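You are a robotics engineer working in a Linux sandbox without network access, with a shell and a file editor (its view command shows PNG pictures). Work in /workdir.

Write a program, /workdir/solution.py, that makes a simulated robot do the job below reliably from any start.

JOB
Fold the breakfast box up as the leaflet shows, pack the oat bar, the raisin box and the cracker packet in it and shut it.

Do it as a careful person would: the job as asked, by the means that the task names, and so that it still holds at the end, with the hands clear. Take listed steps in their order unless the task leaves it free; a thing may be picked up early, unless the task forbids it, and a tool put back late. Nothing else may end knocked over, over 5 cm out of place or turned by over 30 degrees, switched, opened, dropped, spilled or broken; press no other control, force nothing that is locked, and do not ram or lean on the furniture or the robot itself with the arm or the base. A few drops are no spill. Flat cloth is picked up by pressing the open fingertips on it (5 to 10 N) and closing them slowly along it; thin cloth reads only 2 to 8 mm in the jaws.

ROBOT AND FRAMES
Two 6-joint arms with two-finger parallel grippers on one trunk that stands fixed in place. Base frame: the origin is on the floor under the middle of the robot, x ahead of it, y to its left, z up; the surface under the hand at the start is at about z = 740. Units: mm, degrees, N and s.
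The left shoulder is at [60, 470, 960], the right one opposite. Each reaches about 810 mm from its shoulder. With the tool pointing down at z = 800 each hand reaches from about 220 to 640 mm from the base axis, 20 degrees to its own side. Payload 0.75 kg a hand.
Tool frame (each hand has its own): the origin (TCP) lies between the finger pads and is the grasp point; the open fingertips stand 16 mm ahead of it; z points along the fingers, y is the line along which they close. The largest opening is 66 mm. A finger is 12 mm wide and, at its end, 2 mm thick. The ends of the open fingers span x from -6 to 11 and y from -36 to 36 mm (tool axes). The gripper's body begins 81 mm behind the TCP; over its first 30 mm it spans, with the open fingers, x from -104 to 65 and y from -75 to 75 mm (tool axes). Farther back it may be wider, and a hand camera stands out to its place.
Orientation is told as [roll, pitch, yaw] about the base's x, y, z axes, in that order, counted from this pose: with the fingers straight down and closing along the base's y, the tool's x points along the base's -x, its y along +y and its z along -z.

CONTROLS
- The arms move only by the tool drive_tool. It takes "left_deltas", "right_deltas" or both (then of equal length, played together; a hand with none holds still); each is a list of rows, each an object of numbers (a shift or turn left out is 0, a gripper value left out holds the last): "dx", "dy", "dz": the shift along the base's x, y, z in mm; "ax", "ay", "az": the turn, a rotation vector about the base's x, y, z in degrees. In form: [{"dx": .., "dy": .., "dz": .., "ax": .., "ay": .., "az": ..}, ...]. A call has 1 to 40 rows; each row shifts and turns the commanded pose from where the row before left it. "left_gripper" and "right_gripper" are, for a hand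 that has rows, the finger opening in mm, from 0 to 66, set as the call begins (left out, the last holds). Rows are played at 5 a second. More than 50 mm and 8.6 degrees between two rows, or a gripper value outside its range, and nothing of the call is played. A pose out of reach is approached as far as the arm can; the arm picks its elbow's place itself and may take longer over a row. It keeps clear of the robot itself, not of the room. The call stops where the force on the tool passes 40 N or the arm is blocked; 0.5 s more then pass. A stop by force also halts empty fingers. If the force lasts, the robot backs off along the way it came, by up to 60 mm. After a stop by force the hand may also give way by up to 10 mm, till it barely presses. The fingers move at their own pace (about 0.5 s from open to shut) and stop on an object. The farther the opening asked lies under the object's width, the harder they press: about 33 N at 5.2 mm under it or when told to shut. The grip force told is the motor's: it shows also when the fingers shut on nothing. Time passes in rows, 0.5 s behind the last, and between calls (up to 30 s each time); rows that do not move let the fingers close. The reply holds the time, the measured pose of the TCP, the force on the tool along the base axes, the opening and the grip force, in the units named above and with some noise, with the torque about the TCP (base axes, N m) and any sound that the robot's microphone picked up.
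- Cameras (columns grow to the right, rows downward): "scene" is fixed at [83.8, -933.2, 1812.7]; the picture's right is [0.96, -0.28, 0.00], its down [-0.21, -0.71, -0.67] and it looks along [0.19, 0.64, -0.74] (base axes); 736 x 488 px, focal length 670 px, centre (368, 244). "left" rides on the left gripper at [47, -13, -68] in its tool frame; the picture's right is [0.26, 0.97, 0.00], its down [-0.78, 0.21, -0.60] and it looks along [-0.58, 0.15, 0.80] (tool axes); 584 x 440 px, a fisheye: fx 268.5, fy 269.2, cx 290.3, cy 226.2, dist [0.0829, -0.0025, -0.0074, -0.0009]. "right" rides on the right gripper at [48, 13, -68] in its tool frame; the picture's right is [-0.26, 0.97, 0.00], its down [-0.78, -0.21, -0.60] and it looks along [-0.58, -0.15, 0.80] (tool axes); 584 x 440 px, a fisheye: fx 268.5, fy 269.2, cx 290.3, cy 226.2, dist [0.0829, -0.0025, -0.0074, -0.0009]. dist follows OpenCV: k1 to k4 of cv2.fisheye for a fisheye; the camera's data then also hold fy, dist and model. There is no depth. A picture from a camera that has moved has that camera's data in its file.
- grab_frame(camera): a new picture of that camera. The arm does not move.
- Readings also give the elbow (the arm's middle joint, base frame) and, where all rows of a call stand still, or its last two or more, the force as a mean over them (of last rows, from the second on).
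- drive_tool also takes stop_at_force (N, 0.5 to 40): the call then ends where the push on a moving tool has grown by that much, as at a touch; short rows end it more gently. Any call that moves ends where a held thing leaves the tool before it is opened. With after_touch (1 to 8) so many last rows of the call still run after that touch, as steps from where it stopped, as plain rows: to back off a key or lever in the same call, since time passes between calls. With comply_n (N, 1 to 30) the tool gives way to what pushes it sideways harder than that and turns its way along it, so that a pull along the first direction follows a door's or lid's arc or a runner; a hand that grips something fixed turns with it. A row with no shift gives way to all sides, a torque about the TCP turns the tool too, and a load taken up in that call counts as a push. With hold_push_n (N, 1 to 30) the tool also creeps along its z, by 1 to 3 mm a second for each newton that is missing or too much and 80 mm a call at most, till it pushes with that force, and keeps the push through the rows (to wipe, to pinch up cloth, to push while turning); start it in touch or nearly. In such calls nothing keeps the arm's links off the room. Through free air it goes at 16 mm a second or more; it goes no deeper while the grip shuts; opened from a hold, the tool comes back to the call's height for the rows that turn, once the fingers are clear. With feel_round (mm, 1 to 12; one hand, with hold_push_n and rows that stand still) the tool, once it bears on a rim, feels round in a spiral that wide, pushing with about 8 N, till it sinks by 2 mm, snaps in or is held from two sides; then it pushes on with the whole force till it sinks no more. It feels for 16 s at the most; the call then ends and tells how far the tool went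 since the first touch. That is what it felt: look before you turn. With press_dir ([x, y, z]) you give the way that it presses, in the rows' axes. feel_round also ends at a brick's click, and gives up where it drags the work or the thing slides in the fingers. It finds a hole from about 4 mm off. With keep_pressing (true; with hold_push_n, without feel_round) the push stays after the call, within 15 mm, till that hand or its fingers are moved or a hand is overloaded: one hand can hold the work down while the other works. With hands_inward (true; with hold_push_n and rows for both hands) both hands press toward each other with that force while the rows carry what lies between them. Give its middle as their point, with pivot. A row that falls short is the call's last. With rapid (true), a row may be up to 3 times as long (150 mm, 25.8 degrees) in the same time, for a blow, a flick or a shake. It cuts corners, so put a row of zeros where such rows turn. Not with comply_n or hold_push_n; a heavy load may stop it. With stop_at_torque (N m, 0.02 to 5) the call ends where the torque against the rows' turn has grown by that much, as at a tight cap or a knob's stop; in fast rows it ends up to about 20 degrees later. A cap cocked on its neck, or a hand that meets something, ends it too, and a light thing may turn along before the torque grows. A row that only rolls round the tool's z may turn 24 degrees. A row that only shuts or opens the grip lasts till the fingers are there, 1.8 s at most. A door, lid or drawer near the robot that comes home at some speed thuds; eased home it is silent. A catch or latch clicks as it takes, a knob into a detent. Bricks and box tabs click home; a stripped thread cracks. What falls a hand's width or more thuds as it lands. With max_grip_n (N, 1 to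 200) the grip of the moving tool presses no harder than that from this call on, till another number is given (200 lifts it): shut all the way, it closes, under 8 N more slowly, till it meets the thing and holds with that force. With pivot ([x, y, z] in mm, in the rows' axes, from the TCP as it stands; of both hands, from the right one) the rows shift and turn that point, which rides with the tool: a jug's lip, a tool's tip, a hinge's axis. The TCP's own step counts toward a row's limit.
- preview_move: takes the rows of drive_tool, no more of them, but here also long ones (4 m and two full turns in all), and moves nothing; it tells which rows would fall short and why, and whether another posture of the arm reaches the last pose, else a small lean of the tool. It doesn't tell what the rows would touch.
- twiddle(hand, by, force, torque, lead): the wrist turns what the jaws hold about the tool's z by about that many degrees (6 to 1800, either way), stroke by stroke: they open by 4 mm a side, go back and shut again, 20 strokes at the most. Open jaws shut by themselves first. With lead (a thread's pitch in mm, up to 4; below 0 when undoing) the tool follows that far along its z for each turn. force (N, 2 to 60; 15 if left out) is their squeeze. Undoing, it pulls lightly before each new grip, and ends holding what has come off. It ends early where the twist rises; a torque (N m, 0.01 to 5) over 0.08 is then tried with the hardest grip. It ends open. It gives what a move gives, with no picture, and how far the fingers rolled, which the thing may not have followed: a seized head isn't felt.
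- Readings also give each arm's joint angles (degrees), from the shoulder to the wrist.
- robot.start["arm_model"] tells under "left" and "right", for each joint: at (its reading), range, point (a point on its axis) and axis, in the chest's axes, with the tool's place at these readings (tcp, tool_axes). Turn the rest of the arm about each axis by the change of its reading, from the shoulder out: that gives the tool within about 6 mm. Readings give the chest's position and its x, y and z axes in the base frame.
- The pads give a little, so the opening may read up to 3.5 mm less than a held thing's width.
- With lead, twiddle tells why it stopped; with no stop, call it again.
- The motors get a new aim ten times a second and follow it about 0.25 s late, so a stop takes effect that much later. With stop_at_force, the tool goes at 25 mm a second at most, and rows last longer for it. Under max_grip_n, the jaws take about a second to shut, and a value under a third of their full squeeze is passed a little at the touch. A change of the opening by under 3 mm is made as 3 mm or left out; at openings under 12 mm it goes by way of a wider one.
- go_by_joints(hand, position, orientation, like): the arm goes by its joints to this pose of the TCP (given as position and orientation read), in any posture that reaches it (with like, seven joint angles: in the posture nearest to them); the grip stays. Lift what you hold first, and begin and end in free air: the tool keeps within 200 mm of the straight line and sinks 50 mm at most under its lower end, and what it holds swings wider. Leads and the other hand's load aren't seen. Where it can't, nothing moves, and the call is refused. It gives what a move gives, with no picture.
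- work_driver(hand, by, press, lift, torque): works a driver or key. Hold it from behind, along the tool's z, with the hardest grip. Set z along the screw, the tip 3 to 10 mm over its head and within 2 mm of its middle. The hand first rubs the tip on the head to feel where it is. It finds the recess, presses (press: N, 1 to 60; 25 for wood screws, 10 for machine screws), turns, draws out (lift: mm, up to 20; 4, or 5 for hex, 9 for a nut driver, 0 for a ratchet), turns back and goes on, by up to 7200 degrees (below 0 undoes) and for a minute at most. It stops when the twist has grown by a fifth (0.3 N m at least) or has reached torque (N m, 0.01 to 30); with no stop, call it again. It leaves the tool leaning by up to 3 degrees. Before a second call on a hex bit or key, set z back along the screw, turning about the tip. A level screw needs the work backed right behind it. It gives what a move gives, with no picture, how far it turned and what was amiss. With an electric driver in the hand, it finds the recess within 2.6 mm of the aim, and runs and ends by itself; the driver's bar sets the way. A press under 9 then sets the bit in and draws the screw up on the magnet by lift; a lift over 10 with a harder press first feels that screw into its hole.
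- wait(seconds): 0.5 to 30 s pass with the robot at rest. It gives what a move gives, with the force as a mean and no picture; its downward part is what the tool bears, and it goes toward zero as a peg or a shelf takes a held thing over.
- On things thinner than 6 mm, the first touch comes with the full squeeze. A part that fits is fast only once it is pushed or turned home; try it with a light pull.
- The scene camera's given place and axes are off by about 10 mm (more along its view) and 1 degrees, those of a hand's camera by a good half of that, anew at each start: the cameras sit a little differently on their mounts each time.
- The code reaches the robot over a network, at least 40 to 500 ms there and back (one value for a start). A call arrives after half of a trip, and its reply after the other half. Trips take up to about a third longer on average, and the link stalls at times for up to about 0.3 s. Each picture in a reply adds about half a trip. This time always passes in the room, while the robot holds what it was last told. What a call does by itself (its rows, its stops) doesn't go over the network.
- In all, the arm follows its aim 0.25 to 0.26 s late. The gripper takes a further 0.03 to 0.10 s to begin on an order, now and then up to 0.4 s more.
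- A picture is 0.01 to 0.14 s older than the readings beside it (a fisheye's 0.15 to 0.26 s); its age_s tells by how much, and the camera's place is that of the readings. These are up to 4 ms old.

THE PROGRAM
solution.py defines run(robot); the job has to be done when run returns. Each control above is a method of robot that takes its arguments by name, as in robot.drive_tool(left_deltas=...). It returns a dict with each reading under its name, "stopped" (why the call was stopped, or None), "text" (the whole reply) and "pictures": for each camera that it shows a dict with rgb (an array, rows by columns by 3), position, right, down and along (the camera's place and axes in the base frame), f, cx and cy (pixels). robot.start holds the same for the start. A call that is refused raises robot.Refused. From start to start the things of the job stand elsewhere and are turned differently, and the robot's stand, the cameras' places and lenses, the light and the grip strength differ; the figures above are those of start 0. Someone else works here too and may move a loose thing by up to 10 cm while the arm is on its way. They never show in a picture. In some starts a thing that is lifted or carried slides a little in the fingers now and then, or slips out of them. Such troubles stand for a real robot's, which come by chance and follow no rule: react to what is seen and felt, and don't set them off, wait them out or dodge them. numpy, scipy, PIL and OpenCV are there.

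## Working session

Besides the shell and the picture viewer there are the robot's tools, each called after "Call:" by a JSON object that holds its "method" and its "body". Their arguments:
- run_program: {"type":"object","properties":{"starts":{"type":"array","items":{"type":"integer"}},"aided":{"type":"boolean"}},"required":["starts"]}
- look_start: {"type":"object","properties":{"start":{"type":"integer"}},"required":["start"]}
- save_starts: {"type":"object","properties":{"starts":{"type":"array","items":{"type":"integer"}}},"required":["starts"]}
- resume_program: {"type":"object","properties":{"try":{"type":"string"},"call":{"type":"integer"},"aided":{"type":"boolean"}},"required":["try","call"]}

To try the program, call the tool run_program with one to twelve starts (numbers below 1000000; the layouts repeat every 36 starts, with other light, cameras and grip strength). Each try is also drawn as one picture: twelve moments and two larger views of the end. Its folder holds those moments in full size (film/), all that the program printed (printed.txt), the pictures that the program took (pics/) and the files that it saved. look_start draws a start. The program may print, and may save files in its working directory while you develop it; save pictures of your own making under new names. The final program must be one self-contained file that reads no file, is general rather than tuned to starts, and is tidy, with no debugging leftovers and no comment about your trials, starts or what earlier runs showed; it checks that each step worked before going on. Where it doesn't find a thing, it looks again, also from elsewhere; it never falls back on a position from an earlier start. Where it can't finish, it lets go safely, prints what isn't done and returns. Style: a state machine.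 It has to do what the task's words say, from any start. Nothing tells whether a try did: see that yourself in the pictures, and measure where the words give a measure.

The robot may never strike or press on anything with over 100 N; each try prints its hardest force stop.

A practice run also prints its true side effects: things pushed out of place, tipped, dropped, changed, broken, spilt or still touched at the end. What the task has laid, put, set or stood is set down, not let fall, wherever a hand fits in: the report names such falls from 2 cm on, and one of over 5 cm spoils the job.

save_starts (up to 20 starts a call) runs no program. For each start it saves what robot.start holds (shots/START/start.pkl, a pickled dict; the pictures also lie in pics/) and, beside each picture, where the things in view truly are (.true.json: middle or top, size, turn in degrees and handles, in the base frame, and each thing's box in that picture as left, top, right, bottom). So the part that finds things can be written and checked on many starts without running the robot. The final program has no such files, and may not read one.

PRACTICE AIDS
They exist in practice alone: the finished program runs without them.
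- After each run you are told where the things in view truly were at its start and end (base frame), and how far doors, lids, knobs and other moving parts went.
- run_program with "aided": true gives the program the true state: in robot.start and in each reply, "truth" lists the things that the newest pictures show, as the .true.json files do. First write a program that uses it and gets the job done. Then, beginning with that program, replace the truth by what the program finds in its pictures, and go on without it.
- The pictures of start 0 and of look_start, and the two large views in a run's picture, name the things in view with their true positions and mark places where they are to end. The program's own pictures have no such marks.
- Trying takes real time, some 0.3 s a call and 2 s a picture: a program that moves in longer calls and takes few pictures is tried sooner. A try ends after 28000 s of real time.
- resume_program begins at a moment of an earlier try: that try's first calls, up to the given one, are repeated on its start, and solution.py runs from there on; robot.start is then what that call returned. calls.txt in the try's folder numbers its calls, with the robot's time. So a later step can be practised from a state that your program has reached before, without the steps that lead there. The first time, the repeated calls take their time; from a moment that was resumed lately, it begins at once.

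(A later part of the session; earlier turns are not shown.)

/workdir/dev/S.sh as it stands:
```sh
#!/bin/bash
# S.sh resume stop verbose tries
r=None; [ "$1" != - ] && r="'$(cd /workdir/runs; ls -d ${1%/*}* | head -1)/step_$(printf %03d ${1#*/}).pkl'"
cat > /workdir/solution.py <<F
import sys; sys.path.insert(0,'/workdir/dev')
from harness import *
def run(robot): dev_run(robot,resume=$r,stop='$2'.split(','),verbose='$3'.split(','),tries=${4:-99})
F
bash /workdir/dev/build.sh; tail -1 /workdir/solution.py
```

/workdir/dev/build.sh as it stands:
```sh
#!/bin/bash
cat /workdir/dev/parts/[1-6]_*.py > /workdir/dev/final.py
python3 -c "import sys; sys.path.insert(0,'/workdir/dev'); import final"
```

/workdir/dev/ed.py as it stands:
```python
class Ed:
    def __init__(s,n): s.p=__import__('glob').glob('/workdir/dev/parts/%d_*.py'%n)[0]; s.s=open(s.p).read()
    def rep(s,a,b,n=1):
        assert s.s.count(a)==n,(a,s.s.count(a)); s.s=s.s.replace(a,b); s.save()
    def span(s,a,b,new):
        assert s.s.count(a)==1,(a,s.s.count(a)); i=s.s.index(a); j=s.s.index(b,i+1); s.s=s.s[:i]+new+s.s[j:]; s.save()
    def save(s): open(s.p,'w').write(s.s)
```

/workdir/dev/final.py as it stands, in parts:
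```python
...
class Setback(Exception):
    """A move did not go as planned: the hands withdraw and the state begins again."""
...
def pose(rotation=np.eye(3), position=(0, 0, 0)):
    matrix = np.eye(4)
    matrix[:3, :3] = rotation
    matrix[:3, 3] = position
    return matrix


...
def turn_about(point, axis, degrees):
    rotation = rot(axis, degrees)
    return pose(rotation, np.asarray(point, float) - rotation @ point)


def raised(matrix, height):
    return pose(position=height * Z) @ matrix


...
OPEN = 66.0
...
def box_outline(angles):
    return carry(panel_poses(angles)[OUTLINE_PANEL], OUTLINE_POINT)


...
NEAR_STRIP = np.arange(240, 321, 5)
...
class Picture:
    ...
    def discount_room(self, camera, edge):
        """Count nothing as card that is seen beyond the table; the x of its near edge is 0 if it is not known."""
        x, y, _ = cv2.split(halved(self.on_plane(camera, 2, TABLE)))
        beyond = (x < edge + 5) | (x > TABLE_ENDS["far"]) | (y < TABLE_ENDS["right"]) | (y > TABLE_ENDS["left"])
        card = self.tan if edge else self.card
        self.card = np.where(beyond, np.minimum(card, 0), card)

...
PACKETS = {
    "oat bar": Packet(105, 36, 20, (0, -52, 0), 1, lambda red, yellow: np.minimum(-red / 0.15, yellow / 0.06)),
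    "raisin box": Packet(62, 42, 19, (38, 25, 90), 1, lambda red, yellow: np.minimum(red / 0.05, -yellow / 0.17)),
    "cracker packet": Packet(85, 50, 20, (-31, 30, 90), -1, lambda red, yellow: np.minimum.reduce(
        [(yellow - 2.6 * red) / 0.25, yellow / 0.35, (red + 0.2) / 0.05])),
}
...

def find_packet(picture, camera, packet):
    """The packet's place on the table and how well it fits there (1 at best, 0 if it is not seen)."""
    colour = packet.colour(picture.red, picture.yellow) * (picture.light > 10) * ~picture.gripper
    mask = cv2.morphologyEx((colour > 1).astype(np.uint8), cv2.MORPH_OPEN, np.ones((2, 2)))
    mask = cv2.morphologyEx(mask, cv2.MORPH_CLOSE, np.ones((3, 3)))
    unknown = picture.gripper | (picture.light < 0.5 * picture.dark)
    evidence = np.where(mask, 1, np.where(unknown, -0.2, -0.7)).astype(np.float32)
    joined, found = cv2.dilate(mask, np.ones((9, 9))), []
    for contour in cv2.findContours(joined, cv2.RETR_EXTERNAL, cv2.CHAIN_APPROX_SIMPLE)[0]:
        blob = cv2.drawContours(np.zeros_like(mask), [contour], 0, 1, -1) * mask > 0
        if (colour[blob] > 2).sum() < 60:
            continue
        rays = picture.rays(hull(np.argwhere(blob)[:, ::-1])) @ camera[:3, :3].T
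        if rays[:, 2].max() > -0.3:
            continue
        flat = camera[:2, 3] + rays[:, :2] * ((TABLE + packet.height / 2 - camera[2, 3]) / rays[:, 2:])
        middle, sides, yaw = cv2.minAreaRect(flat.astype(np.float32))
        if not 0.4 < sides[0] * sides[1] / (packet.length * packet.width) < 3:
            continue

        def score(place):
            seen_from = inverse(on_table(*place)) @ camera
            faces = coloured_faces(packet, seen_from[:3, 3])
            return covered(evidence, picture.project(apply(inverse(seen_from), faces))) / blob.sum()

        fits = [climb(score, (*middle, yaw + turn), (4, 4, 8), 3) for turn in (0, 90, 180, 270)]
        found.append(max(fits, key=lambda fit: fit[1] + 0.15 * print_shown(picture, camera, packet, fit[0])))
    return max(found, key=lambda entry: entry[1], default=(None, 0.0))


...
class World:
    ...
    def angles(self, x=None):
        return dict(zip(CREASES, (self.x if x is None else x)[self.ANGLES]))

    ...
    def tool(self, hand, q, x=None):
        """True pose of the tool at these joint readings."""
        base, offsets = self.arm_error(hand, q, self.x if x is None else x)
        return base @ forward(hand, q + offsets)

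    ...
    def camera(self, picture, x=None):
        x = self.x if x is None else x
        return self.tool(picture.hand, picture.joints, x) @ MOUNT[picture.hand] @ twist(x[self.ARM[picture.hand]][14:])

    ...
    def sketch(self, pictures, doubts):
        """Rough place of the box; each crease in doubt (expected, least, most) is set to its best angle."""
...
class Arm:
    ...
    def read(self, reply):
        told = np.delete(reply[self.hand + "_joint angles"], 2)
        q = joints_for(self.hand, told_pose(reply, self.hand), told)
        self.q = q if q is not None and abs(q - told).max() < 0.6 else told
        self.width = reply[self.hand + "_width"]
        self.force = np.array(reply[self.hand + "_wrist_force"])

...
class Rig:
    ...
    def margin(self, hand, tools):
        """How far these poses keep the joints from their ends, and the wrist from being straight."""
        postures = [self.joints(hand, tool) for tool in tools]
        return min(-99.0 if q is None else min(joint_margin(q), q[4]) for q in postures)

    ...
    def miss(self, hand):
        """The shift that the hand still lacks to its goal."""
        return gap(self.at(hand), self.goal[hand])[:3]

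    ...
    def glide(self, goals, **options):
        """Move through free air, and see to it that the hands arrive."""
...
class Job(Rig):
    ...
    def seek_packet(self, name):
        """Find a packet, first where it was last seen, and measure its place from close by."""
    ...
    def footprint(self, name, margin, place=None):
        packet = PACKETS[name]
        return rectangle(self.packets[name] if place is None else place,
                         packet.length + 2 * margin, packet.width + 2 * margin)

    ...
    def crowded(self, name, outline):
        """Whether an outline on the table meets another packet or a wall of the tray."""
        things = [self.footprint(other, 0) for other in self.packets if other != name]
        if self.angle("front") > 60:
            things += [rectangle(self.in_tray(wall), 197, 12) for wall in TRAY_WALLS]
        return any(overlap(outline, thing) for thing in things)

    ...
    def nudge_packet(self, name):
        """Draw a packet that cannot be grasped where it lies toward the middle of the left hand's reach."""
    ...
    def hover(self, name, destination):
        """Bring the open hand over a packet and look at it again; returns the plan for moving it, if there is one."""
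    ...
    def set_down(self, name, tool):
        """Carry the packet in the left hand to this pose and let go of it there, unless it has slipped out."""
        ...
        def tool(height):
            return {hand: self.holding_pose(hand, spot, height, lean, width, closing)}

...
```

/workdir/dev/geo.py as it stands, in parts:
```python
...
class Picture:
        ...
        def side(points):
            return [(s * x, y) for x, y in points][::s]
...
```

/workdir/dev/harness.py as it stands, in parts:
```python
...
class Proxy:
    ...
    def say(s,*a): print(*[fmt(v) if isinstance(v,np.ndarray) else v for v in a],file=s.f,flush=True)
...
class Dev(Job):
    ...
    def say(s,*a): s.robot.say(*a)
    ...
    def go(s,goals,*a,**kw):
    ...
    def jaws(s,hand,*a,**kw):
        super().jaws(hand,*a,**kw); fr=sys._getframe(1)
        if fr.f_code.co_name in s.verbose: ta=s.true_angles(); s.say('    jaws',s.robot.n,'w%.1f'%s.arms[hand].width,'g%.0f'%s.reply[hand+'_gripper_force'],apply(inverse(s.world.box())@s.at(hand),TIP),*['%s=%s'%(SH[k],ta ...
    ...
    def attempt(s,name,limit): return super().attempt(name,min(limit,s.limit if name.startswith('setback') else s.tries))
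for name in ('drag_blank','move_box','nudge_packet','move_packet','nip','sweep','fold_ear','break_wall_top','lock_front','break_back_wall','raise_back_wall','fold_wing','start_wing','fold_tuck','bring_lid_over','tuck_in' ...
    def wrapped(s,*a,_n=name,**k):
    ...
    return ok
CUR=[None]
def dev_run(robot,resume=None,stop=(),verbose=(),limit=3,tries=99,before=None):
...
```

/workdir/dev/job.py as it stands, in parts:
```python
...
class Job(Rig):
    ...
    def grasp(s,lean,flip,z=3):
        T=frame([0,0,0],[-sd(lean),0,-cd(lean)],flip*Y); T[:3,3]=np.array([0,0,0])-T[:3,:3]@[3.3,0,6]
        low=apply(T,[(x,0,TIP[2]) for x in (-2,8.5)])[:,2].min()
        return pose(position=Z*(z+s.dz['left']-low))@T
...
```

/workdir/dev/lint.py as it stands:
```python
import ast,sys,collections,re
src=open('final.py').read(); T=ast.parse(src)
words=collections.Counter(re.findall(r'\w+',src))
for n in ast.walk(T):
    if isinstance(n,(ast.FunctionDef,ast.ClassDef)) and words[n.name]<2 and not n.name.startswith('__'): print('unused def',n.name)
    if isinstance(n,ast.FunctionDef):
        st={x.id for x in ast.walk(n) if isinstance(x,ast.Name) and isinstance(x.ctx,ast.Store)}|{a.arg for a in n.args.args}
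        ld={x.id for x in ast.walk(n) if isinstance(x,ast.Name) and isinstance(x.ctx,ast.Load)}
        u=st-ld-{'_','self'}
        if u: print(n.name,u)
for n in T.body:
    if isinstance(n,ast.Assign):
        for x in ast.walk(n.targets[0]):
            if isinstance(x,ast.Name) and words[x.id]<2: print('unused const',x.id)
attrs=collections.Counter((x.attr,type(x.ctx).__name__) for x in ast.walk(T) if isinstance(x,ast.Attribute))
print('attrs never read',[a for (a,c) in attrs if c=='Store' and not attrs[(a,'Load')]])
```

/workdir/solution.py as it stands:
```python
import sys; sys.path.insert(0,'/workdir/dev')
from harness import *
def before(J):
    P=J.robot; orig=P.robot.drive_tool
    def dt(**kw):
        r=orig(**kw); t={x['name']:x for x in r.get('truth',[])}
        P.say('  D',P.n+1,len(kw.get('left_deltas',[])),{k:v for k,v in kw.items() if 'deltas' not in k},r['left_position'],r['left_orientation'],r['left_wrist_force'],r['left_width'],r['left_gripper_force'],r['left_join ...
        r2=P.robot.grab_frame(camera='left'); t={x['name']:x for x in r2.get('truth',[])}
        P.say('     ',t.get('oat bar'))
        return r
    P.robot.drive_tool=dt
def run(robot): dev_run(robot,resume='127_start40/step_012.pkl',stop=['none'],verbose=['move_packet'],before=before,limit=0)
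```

```bash
cd /workdir; cut -c1-260 runs/128_start40/log.txt | tail -32; ls runs/128_start40/pics | tail -20
```

```text
      {'name': 'oat bar', 'centre': [253.0, 106.0, 750.0], 'size': [105.0, 36.0, 20.0], 'yaw': 101.0, 'tilt': 0, 'foot_top_z': [740.0, 760.0]}
  packets 14 oat [254 107 102]e[0.7 1.2 0.6] rai [352 76 219]e[8.1 -3.3 -2.9] cra [466 231 129]e[0.1 5.6 1.2]
  D 15 11 {'left_gripper': 66.0, 'max_grip_n': 200} [294.0, 96.0, 885.1] [0.3, 8.1, -60.2] [-4.1, 8.5, 0.5] 66.0 0.0 [58.2, 27.7, 0.0, 84.8, -0.6, 75.6, -1.9]
      {'name': 'oat bar', 'centre': [253.0, 106.0, 750.0], 'size': [105.0, 36.0, 20.0], 'yaw': 101.0, 'tilt': 0, 'foot_top_z': [740.0, 760.0]}
  packets 16 oat [251 109 102]e[-1.8 3.1 0.8]
  D 17 4 {'left_gripper': 66.0, 'max_grip_n': 200} [293.3, 99.4, 881.9] [0.3, 8.6, -60.3] [5.1, -10.0, -2.2] 66.0 0.1 [58.1, 27.7, 0.0, 85.5, -0.6, 75.4, -2.1]
      {'name': 'oat bar', 'centre': [253.0, 106.0, 750.0], 'size': [105.0, 36.0, 20.0], 'yaw': 101.0, 'tilt': 0, 'foot_top_z': [740.0, 760.0]}
  packets 18 oat [251 109 102]e[-2.1 3.4 0.8]
  > move_packet oat bar
  D 20 7 {'left_gripper': 58.0, 'max_grip_n': 200} [252.0, 105.4, 819.4] [-0.2, 0.5, -76.4] [1.3, -2.5, 2.8] 58.1 0.0 [62.2, 24.9, 0.0, 103.9, 0.1, 51.7, -14.3]
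      {'name': 'oat bar', 'centre': [253.0, 106.0, 750.0], 'size': [105.0, 36.0, 20.0], 'yaw': 101.0, 'tilt': 0, 'foot_top_z': [740.0, 760.0]}
  packets 21 oat [250 111 102]e[-2.7 4.7 0.7]
  D 22 3 {} [251.5, 106.4, 784.3] [-0.2, 0.5, -76.3] [0.0, -2.3, 4.4] 58.1 0.0 [62.2, 29.1, 0.0, 105.1, 0.1, 46.3, -14.3]
      {'name': 'oat bar', 'centre': [291.0, 146.0, 750.0], 'size': [105.0, 36.0, 20.0], 'yaw': 103.0, 'tilt': 0, 'foot_top_z': [740.0, 760.0]}
    move_packet:5 22 l [-7.9 309 29] e [-0.9 1.6 -1.1] F [0, -2, 4] w58 301.0 -195.0
  D 23 5 {} [253.6, 103.4, 774.8] [0.2, -0.7, -75.6] [-5.0, 9.4, 30.1] 57.4 0.1 [62.2, 30.2, 0.0, 105.5, -0.1, 43.6, -13.4]
      {'name': 'oat bar', 'centre': [292.0, 144.0, 750.0], 'size': [105.0, 36.0, 20.0], 'yaw': 104.0, 'tilt': 1, 'foot_top_z': [740.0, 760.0]}
    move_packet:6 23 l [-6.2 306 19.4] e [0.7 -1.8 15.5] F [-4, 10, 30] w57 301.0 -195.0
  D 24 1 {'max_grip_n': 10, 'left_gripper': 0.0} [250.1, 107.3, 758.9] [0.0, 0.3, -76.8] [-1.5, 0.3, 1.5] 0.0 0.0 [62.4, 32.2, 0.0, 105.9, -0.1, 42.2, -14.5]
      {'name': 'oat bar', 'centre': [274.0, 139.0, 758.0], 'size': [105.0, 36.0, 20.0], 'yaw': 105.0, 'tilt': 90, 'foot_top_z': [740.0, 776.0]}
    jaws 24 w0.0 g0 [-9.1 310 3.6]
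  > let_go
  D 25 1 {'max_grip_n': 200, 'left_gripper': 14.0} [250.0, 107.3, 758.8] [0.0, 0.3, -76.8] [-0.5, 1.2, 1.3] 13.9 0.1 [62.4, 32.2, 0.0, 105.9, -0.1, 42.2, -14.5]
      {'name': 'oat bar', 'centre': [276.0, 140.0, 758.0], 'size': [105.0, 36.0, 20.0], 'yaw': 105.0, 'tilt': 90, 'foot_top_z': [740.0, 776.0]}
  D 26 7 {} [249.7, 106.9, 869.6] [0.0, 0.1, -76.8] [0.9, -0.8, -5.5] 13.9 0.1 [62.4, 18.9, 0.0, 102.3, 0.0, 59.0, -14.4]
      {'name': 'oat bar', 'centre': [276.0, 140.0, 758.0], 'size': [105.0, 36.0, 20.0], 'yaw': 105.0, 'tilt': 90, 'foot_top_z': [740.0, 776.0]}
  D 27 0 {'max_grip_n': 200, 'right_gripper': 66.0} [249.8, 106.8, 870.0] [0.0, 0.1, -76.8] [0.6, -1.2, -4.5] 13.9 0.0 [62.4, 18.9, 0.0, 102.2, 0.0, 59.0, -14.4]
      {'name': 'oat bar', 'centre': [276.0, 140.0, 758.0], 'size': [105.0, 36.0, 20.0], 'yaw': 105.0, 'tilt': 90, 'foot_top_z': [740.0, 776.0]}
  D 28 0 {} [249.9, 106.4, 870.4] [0.0, 0.1, -76.8] [1.4, -0.7, -5.3] 13.9 0.0 [62.4, 18.9, 0.0, 102.2, 0.0, 59.1, -14.4]
      {'name': 'oat bar', 'centre': [276.0, 140.0, 758.0], 'size': [105.0, 36.0, 20.0], 'yaw': 105.0, 'tilt': 90, 'foot_top_z': [740.0, 776.0]}
PRINT Gave up (setbacks at moving the packets aside: 0 tries). Not done: moving the packets aside, laying the blank out, the side walls, the ears, the front wall, moving the tray, the back wall, the lid's wings, the lid's flap, packing, shutting the lid.
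END 28 t 50.5
027_left.json
027_left.png
031_left.json
031_left.png
032_left.json
032_left.png
034_left.json
034_left.png
036_left.json
036_left.png
039_left.json
039_left.png
041_left.json
041_left.png
043_left.json
043_left.png
045_left.json
045_left.png
048_left.json
048_left.png
```

```bash
cd /workdir/dev; python3 - <<'E'
from ed import Ed
e=Ed(6)
e.span('''    def move_packet(self, name, destination):''','''        try:
            self.set_down(name, leave)''','''    def grasp(self, name, tool):
        """Bring the fingers down round a packet and shut them, as long as it is seen and felt to be there."""
        packet = PACKETS[name]
        self.glide({"left": raised(tool, 26)}, step=20)
        picture = self.picture("left")
        place, fit = find_packet(picture, self.world.camera(picture), packet)
        self.alarm(name, fit < 0.4 or np.linalg.norm(place[:2] - self.packets[name][:2]) > 14)
        self.go({"left": tool}, step=7, rest=1)
        if self.miss("left")[2] < -9:
            raise Setback(f"a finger has come down on the {name}")
        self.jaws("left", 0, force=10)
        if abs(self.arms["left"].width - packet.height + 1) < 4:
            self.tip_over(name, tool)
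            raise Setback(f"the {name} stood on its narrow side")
        if abs(self.arms["left"].width - packet.width + 1) > 5:
            raise Setback(f"the {name} is not in the fingers")

    def tip_over(self, name, tool):
        """Push a packet that stands on edge between the fingers over, toward a free side."""
        def cost(way):
            return 2 * self.crowded(name, self.footprint(name, 3, self.packets[name] + 28 * way)) - way[0]

        way, top = min((tool[:3, 1], -tool[:3, 1]), key=cost), raised(tool, PACKETS[name].width - 11)
        self.jaws("left", OPEN)
        self.go({"left": [top, pose(position=50 * way) @ top]}, step=8)

    def move_packet(self, name, destination):
        plan = self.hover(name, destination)
        if plan is None:
            return self.nudge_packet(name)
        take, leave = plan
        self.grasp(name, take)
''')
e.span('''    def glance(self, hand):''','''    def seek_packet(self, name):''','''    def alarm(self, name, moved):
        """Break off for a thing that seems to have been moved, but not twice running: it has been measured anew."""
        self.alarmed = moved and not self.alarmed
        if self.alarmed:
            raise Setback(f"the {name} has been moved")

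    def glance(self, hand):
        """Make sure, from close by, that the box is still where it was."""
        pictures = [self.picture(hand)]
        pictures[0].discount_room(self.world.camera(pictures[0]), NEAR_STRIP[-1])
        place, before = self.world.sketch(pictures, {}), self.world.place()
        coverage, outline = self.world.coverage(pictures), box_outline(self.world.angles())
        self.alarm("box", np.abs((place - before) / (1, 1, 0.25)).max() > 12
                   and coverage(place, outline) - coverage(before, outline) > 600)

''')
e.rep('name: (92, 0, 120)})','name: (98, 0, 104)})')
e.rep('''(88, 45, 110)''','''(88, 45, 104)''')
E
python3 - <<'E'
s=open('/workdir/dev/harness.py').read()
if 'def find_packet' not in s:
    s=s.replace("CUR=[None]","""_fp=final.find_packet
def find_packet(picture,camera,packet):
    r=_fp(picture,camera,packet); fr=sys._getframe(1)
    if fr.f_code.co_name=='grasp':
        J=CUR[0]; n=fr.f_locals['name']; J.say('  lastlook',n,'%.2f'%r[1],r[0] is not None and r[0][:2]-J.packets[n][:2])
    return r
final.find_packet=find_packet
CUR=[None]""").replace("'nudge_packet',","'nudge_packet','tip_over',")
    open('/workdir/dev/harness.py','w').write(s)
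E
bash S.sh 127_start40/28 lay_out grasp,tip_over; grep -n -A12 'SIDE_WALLS 99' ../runs/127_start43/log.txt | cut -c1-200;  grep -n -B3 -A8 'STOP 326' ../runs/127_start38/log.txt | cut -c1-200
```

```text
def run(robot): dev_run(robot,resume='127_start40/step_028.pkl',stop='lay_out'.split(','),verbose='grasp,tip_over'.split(','),tries=99)
30:SIDE_WALLS 99
31-  survey 102 t180 [405 -64 3.1] err [1.1 8.6 1.0]  0/0
32-  > nip right near side
33-   STOP 109 stopped in row 6 (right hand): the force on the tool passed its limit at 40 N (the readings are from after the stop); the commanded pose is now the me
34-PRINT Setback at the side walls: stopped in row 6 (right hand): the force on the tool passed its limit at 40 N (the readings are from after the stop); the commanded pose is now the measured one
35-  > let_go
36-SIDE_WALLS 113
37-  survey 117 t205 [412 -62 2.6] err [0.8 8.4 1.0]  0/0 ns 9/(11.0)
38-  > move_box
39-  > drag_blank
40-SIDE_WALLS 124
41-  survey 127 t223 [403 -56 1.3] err [1.2 8.8 0.9]  0/0
42-  > sweep near side
69-FRONT_WALL 313
70-  survey 316 t607 [382 -46 0.5] err [2.2 2.9 0.1]  0/0 front 27/26.6 top 51/53.2 ffe 90/87.1
71-  > lock_front
72:   STOP 326 stopped in row 2 (left hand): the force on the tool passed its limit at 40 N (the readings are from after the stop); the commanded pose is now the mea
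73-PRINT Setback at the front wall: stopped in row 2 (left hand): the force on the tool passed its limit at 40 N (the readings are from after the stop); the commanded pose is now the measured one
74-  > let_go
75-FRONT_WALL 330
76-  survey 333 t646 [379 -46 0.7] err [2.2 3.4 -0.0]  0/0 front 52/49.5 top 24/53.5 inner 44/12.5 ffe 90/87.1
77-  > lock_front
78-   TEXT 345 heard: click, click
79-FRONT_WALL 348
80-  survey 351 t688 [379 -47 0.6] err [1.7 4.5 0.1]  0/0 front 92/89.5 top 83/79.9 inner 98/99.1
```

Call:
{"method": "resume_program", "body": {"try": "runs/127_start40", "call": 28, "aided": true}}

```text
start 40: the program ran to its end; ended at 113 s after 45 calls; force stops 0; side effects: none; picture: runs/129_start40/film.png
truly, at the start (base frame, mm): breakfast box middle [301.0, -195.0, 741.0], turned -173.0 degrees; oat bar middle [253.0, 106.0, 750.0], turned 101.0 degrees; breakfast box inside top [301.0, -196.0, 743.0], turned -173.0 degrees; raisin box middle [344.0, 79.0, 749.0], turned 42.0 degrees; cracker packet middle [466.0, 225.0, 750.0], turned -52.0 degrees; breakfast box front wall middle [285.0, -70.0, 741.0], turned to -0.0 degrees (shut 90.0, open 0.0); breakfast box wall top middle [282.0, -43.0, 741.0], turned to 0.0 degrees (shut 90.0, open 0.0); breakfast box left side middle [420.0, -180.0, 741.0], turned to 0.0 degrees (shut 90.0, open 0.0); breakfast box left front ear middle [405.0, -53.0, 741.0], turned to -0.0 degrees (shut 90.0, open 0.0); breakfast box inner wall middle [278.0, -16.0, 741.0], turned to 0.0 degrees (shut 90.0, open 0.0); breakfast box right side middle [181.0, -210.0, 741.0], turned to 0.0 degrees (shut 90.0, open 0.0); breakfast box right front ear middle [165.0, -83.0, 741.0], turned to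 -0.0 degrees (shut 90.0, open 0.0); breakfast box back wall middle [316.0, -320.0, 741.0], turned to -0.0 degrees (shut 90.0, open 0.0); breakfast box left back ear middle [436.0, -304.0, 741.0], turned to 0.0 degrees (shut 90.0, open 0.0); breakfast box right back ear middle [196.0, -334.0, 741.0], turned to 0.0 degrees (shut 90.0, open 0.0); breakfast box lid middle [331.0, -439.0, 741.0], turned to 0.0 degrees (shut 90.0, open 0.0)
truly, at the end (base frame, mm): breakfast box middle [301.0, -195.0, 741.0], turned -173.0 degrees; oat bar middle [358.0, 165.0, 758.0], turned 84.0 degrees; breakfast box inside top [301.0, -196.0, 743.0], turned -173.0 degrees; raisin box middle [347.0, 77.0, 749.0], turned 36.0 degrees; cracker packet middle [466.0, 225.0, 750.0], turned -52.0 degrees; breakfast box inner wall middle [278.0, -16.0, 741.0], turned to 0.0 degrees (shut 90.0, open 0.0); breakfast box left front ear middle [405.0, -53.0, 741.0], turned to -0.0 degrees (shut 90.0, open 0.0); breakfast box wall top middle [282.0, -43.0, 741.0], turned to 0.0 degrees (shut 90.0, open 0.0); breakfast box front wall middle [285.0, -70.0, 741.0], turned to -0.0 degrees (shut 90.0, open 0.0); breakfast box right front ear middle [165.0, -83.0, 741.0], turned to -0.0 degrees (shut 90.0, open 0.0); breakfast box left side middle [420.0, -180.0, 741.0], turned to 0.0 degrees (shut 90.0, open 0.0); breakfast box left back ear middle [436.0, -304.0, 741.0], turned to 0.0 degrees (shut 90.0, open 0.0); breakfast box left lid wing middle [441.0, -429.0, 741.0], turned to 0.0 degrees (shut 90.0, open 0.0); breakfast box back wall middle [316.0, -320.0, 741.0], turned to -0.0 degrees (shut 90.0, open 0.0); breakfast box lid middle [331.0, -439.0, 741.0], turned to 0.0 degrees (shut 90.0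, open 0.0); leaflet middle [711.0, -300.0, 873.0], turned -80.0 degrees
truly, parts that move: breakfast box front wall turns from 90 (shut) to 0 (open) degrees: -0 at the start, -0 to -0 on the way, -0 at the end; breakfast box wall top turns from 90 (shut) to 0 (open) degrees: 0 at the start, 0 to 0 on the way, 0 at the end; breakfast box left side turns from 90 (shut) to 0 (open) degrees: 0 at the start, 0 to 0 on the way, 0 at the end; breakfast box left front ear turns from 90 (shut) to 0 (open) degrees: -0 at the start, -0 to -0 on the way, -0 at the end; breakfast box inner wall turns from 90 (shut) to 0 (open) degrees: 0 at the start, 0 to 0 on the way, 0 at the end; breakfast box right side turns from 90 (shut) to 0 (open) degrees: 0 at the start, 0 to 0 on the way, 0 at the end; breakfast box right front ear turns from 90 (shut) to 0 (open) degrees: -0 at the start, -0 to -0 on the way, -0 at the end; breakfast box back wall turns from 90 (shut) to 0 (open) degrees: -0 at the start, -0 to -0 on the way, -0 at the end
Setback at moving the packets aside: the oat bar stood on its narrow side
Setback at moving the packets aside: the oat bar stood on its narrow side
Gave up (setbacks at moving the packets aside: 3 tries). Not done: moving the packets aside, laying the blank out, the side walls, the ears, the front wall, moving the tray, the back wall, the lid's wings, the lid's flap, packing, shutting the lid.
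```

```bash
cd /workdir; cut -c1-200 runs/129_start40/log.txt
```

```text
MAKE_ROOM 28
  packets 30 oat [274 142 109]e[-4.4 2.3 2.2]
  > move_packet oat bar
  packets 33 oat [281 147 291]e[3.4 6.7 3.7]
    grasp:3 34 l [28 341 29] e [-1.0 1.8 -1.4] F [0, -1, 4] w58 301.0 -195.0
  lastlook oat bar 0.70 [-7.0 -2.2]
    grasp:7 36 l [28 341 2.9] e [-1.0 2.3 -1.1] F [-1, 1, 4] w58 301.0 -195.0
    jaws 37 w19.7 g8 [28 341 2.4]
  > tip_over oat bar
    jaws 38 w66.0 g0 [28 341 2.4]
    tip_over:7 39 l [77 349 29] e [-1.2 -0.5 0.2] F [-4, 6, 2] w66 301.0 -195.0
PRINT Setback at moving the packets aside: the oat bar stood on its narrow side
  > let_go
MAKE_ROOM 43
  packets 45 oat [304 155 110]e[-4.1 4.1 0.5]
  > move_packet oat bar
  packets 48 oat [304 155 113]e[-3.7 4.3 2.9]
    grasp:3 49 l [53 344 31] e [-0.1 0.1 0.6] F [0, -1, 4] w58 301.0 -195.0
  lastlook oat bar 0.71 [-0.7 0.1]
    grasp:7 51 l [53 345 3.4] e [-0.2 0.4 -0.6] F [0, -2, 3] w58 301.0 -195.0
    jaws 52 w19.7 g8 [52 347 1.2]
  > tip_over oat bar
    jaws 53 w66.0 g0 [52 347 1.2]
    tip_over:7 54 l [101 357 29] e [0.2 -0.4 0.1] F [-6, 7, 1] w66 301.0 -195.0
PRINT Setback at moving the packets aside: the oat bar stood on its narrow side
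  > let_go
MAKE_ROOM 58
  packets 60 oat [339 166 282]e[6.8 5.0 -0.5]
  > move_packet oat bar
  packets 63 oat [328 165 103]e[-4.0 4.1 1.4]
    grasp:3 64 l [78 352 29] e [0.4 1.6 -0.9] F [1, -1, 3] w58 301.0 -195.0
  lastlook oat bar 0.70 [0.9 0.2]
    grasp:7 66 l [76 354 3.8] e [-1.1 3.0 -0.2] F [0, 2, 3] w58 301.0 -195.0
    jaws 67 w19.7 g9 [77 352 3.3]
  > tip_over oat bar
    jaws 68 w65.5 g0 [77 352 3.1]
    tip_over:7 69 l [127 354 30] e [-0.9 -0.9 0.6] F [-5, 6, 2] w66 301.0 -195.0
  > let_go
PRINT Gave up (setbacks at moving the packets aside: 3 tries). Not done: moving the packets aside, laying the blank out, the side walls, the ears, the front wall, moving the tray, the back wall, the l
END 73 t 112.6
```

```bash
cd /workdir/dev; python3 - <<'E'
from ed import Ed
e=Ed(6)
e.span('''    def tip_over(self, name, tool):''','''    def move_packet(self, name, destination):''','''    def tip_over(self, name, tool):
        """Tilt a packet that stands on edge in the fingers toward a free side, and draw the fingers off it."""
        packet, place = PACKETS[name], self.packets[name]

        def tilted(way, angle):
            edge = np.r_[place[:2], TABLE] + way * packet.height / 2
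            return raised(turn_about(edge, np.cross(Z, way), angle) @ tool, angle / 10)

        way = max((tool[:3, 1], -tool[:3, 1]), key=lambda way: min(25, self.margin("left", [tilted(way, 42)]))
                  - 20 * self.crowded(name, self.footprint(name, 3, place + 28 * way)))
        self.go({"left": [tilted(way, angle) for angle in np.linspace(7, 42, 6)]})
        self.jaws("left", packet.height + 6)
        self.go({"left": tilted(way, 42) @ pose(position=-60 * Z)}, step=10)

''')
E
bash S.sh 127_start40/28 lay_out grasp,tip_over
```

```text
def run(robot): dev_run(robot,resume='127_start40/step_028.pkl',stop='lay_out'.split(','),verbose='grasp,tip_over'.split(','),tries=99)
```

Call:
{"method": "resume_program", "body": {"try": "runs/127_start40", "call": 28, "aided": true}}

```text
start 40: the program ran to its end; ended at 144 s after 64 calls; force stops 0; side effects: none; picture: runs/130_start40/film.png
truly, at the start (base frame, mm): breakfast box middle [301.0, -195.0, 741.0], turned -173.0 degrees; oat bar middle [253.0, 106.0, 750.0], turned 101.0 degrees; breakfast box inside top [301.0, -196.0, 743.0], turned -173.0 degrees; raisin box middle [344.0, 79.0, 749.0], turned 42.0 degrees; cracker packet middle [466.0, 225.0, 750.0], turned -52.0 degrees; breakfast box front wall middle [285.0, -70.0, 741.0], turned to -0.0 degrees (shut 90.0, open 0.0); breakfast box wall top middle [282.0, -43.0, 741.0], turned to 0.0 degrees (shut 90.0, open 0.0); breakfast box left side middle [420.0, -180.0, 741.0], turned to 0.0 degrees (shut 90.0, open 0.0); breakfast box left front ear middle [405.0, -53.0, 741.0], turned to -0.0 degrees (shut 90.0, open 0.0); breakfast box inner wall middle [278.0, -16.0, 741.0], turned to 0.0 degrees (shut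 90.0, open 0.0); breakfast box right side middle [181.0, -210.0, 741.0], turned to 0.0 degrees (shut 90.0, open 0.0); breakfast box right front ear middle [165.0, -83.0, 741.0], turned to -0.0 degrees (shut 90.0, open 0.0); breakfast box back wall middle [316.0, -320.0, 741.0], turned to -0.0 degrees (shut 90.0, open 0.0); breakfast box left back ear middle [436.0, -304.0, 741.0], turned to 0.0 degrees (shut 90.0, open 0.0); breakfast box right back ear middle [196.0, -334.0, 741.0], turned to 0.0 degrees (shut 90.0, open 0.0); breakfast box lid middle [331.0, -439.0, 741.0], turned to 0.0 degrees (shut 90.0, open 0.0)
truly, at the end (base frame, mm): breakfast box middle [301.0, -195.0, 741.0], turned -173.0 degrees; oat bar middle [375.0, 349.0, 750.0], turned 178.0 degrees; breakfast box inside top [301.0, -196.0, 743.0], turned -173.0 degrees; raisin box middle [601.0, 349.0, 749.0], turned -1.0 degrees; cracker packet middle [503.0, 338.0, 750.0], turned -2.0 degrees; breakfast box left back ear middle [436.0, -304.0, 741.0], turned to 0.0 degrees (shut 90.0, open 0.0); breakfast box left lid wing middle [441.0, -429.0, 741.0], turned to 0.0 degrees (shut 90.0, open 0.0); breakfast box back wall middle [316.0, -320.0, 741.0], turned to -0.0 degrees (shut 90.0, open 0.0); breakfast box lid middle [331.0, -439.0, 741.0], turned to 0.0 degrees (shut 90.0, open 0.0); breakfast box left side middle [420.0, -180.0, 741.0], turned to 0.0 degrees (shut 90.0, open 0.0); leaflet middle [711.0, -300.0, 873.0], turned -80.0 degrees; breakfast box lid flap middle [345.0, -554.0, 741.0], turned to 0.0 degrees (shut 90.0, open 0.0); breakfast box right back ear middle [196.0, -334.0, 741.0], turned to 0.0 degrees (shut 90.0, open 0.0); breakfast box right lid wing middle [221.0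, -456.0, 741.0], turned to 0.0 degrees (shut 90.0, open 0.0); breakfast box right side middle [181.0, -210.0, 741.0], turned to 0.0 degrees (shut 90.0, open 0.0); breakfast box left front ear middle [405.0, -53.0, 741.0], turned to -0.0 degrees (shut 90.0, open 0.0)
truly, parts that move: breakfast box front wall turns from 90 (shut) to 0 (open) degrees: -0 at the start, -0 to -0 on the way, -0 at the end; breakfast box wall top turns from 90 (shut) to 0 (open) degrees: 0 at the start, 0 to 0 on the way, 0 at the end; breakfast box left side turns from 90 (shut) to 0 (open) degrees: 0 at the start, 0 to 0 on the way, 0 at the end; breakfast box left front ear turns from 90 (shut) to 0 (open) degrees: -0 at the start, -0 to -0 on the way, -0 at the end; breakfast box inner wall turns from 90 (shut) to 0 (open) degrees: 0 at the start, 0 to 0 on the way, 0 at the end; breakfast box right side turns from 90 (shut) to 0 (open) degrees: 0 at the start, 0 to 0 on the way, 0 at the end; breakfast box right front ear turns from 90 (shut) to 0 (open) degrees: -0 at the start, -0 to -0 on the way, -0 at the end; breakfast box back wall turns from 90 (shut) to 0 (open) degrees: -0 at the start, -0 to -0 on the way, -0 at the end
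Setback at moving the packets aside: the oat bar stood on its narrow side
```

```bash
cd /workdir; cut -c1-200 runs/130_start40/log.txt
```

```text
MAKE_ROOM 28
  packets 30 oat [274 142 110]e[-4.4 2.3 3.0]
  > move_packet oat bar
  packets 33 oat [275 145 109]e[-3.1 4.7 1.7]
    grasp:3 34 l [21 339 29] e [-0.9 1.5 -1.2] F [0, -1, 4] w58 301.0 -195.0
  lastlook oat bar 0.72 [-0.1 -1.0]
    grasp:7 36 l [21 339 3.2] e [-0.8 1.5 -0.8] F [0, 0, 4] w58 301.0 -195.0
    jaws 37 w19.7 g8 [21 340 1.5]
  > tip_over oat bar
    tip_over:10 38 l [28 339 13.4] e [0.2 0.5 -0.3] F [-6, 5, 2] w20 301.0 -195.0
    jaws 39 w25.7 g0 [28 339 13.7]
    tip_over:12 40 l [68 346 57] e [1.1 0.1 -1.3] F [0, 0, -5] w26 301.0 -195.0
PRINT Setback at moving the packets aside: the oat bar stood on its narrow side
  > let_go
MAKE_ROOM 44
  packets 46 oat [307 154 109]e[-2.3 3.6 2.2]
  > move_packet oat bar
  packets 49 oat [306 155 109]e[-3.3 5.1 2.5]
    grasp:3 50 l [54 345 28] e [-0.6 1.4 -1.7] F [-1, 2, 2] w58 301.0 -195.0
  lastlook oat bar 0.85 [-1.1 0.2]
    grasp:7 52 l [54 345 4.2] e [0.1 1.3 0.2] F [1, -2, 3] w58 301.0 -195.0
    jaws 53 w35.5 g9 [54 346 2.8]
  packets 60 oat [372 351 179]e[-2.6 2.1 0.8]
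MAKE_ROOM 60
  packets 62 cra [462 226 132]e[-3.5 0.5 3.6]
  > move_packet cracker packet
  packets 65 cra [461 226 131]e[-4.6 1.0 3.5]
    grasp:3 66 l [219 391 31] e [0.4 -0.5 1.2] F [1, -1, 4] w66 301.0 -195.0
  lastlook cracker packet 0.92 [0.8 0.9]
    grasp:7 68 l [218 392 5.1] e [-0.8 0.5 1.1] F [1, -2, 3] w66 301.0 -195.0
    jaws 69 w49.2 g9 [217 393 3.3]
  packets 76 cra [500 339 180]e[-2.7 1.3 1.6]
MAKE_ROOM 76
  packets 78 rai [343 83 43]e[-0.8 3.6 0.8]
  > move_packet raisin box
  packets 81 rai [343 80 43]e[-1.0 0.7 0.5]
    grasp:3 82 l [81 264 31] e [0.6 0.2 1.1] F [1, -3, 3] w66 301.0 -195.0
  lastlook raisin box 0.84 [0.1 -0.3]
    grasp:7 84 l [82 264 4.3] e [1.0 -0.2 0.3] F [2, -2, 3] w66 301.0 -195.0
    jaws 85 w41.3 g9 [80 264 2.3]
  packets 92 rai [598 350 0.0]e[-2.6 1.1 1.3]
MAKE_ROOM 92
END 92 t 143.9
```

```bash
cd /workdir; sed -i 's/tries=${4:-99})/tries=${4:-99},limit=8)/' dev/S.sh; bash dev/S.sh - none none; awk 'length>120' dev/final.py; python3 dev/lint.py
```

```text
def run(robot): dev_run(robot,resume=None,stop='none'.split(','),verbose='none'.split(','),tries=99,limit=8)
Traceback (most recent call last):
  File "/workdir/dev/lint.py", line 2, in <module>
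    src=open('final.py').read(); T=ast.parse(src)
        ~~~~^^^^^^^^^^^^
FileNotFoundError: [Errno 2] No such file or directory: 'final.py'
```

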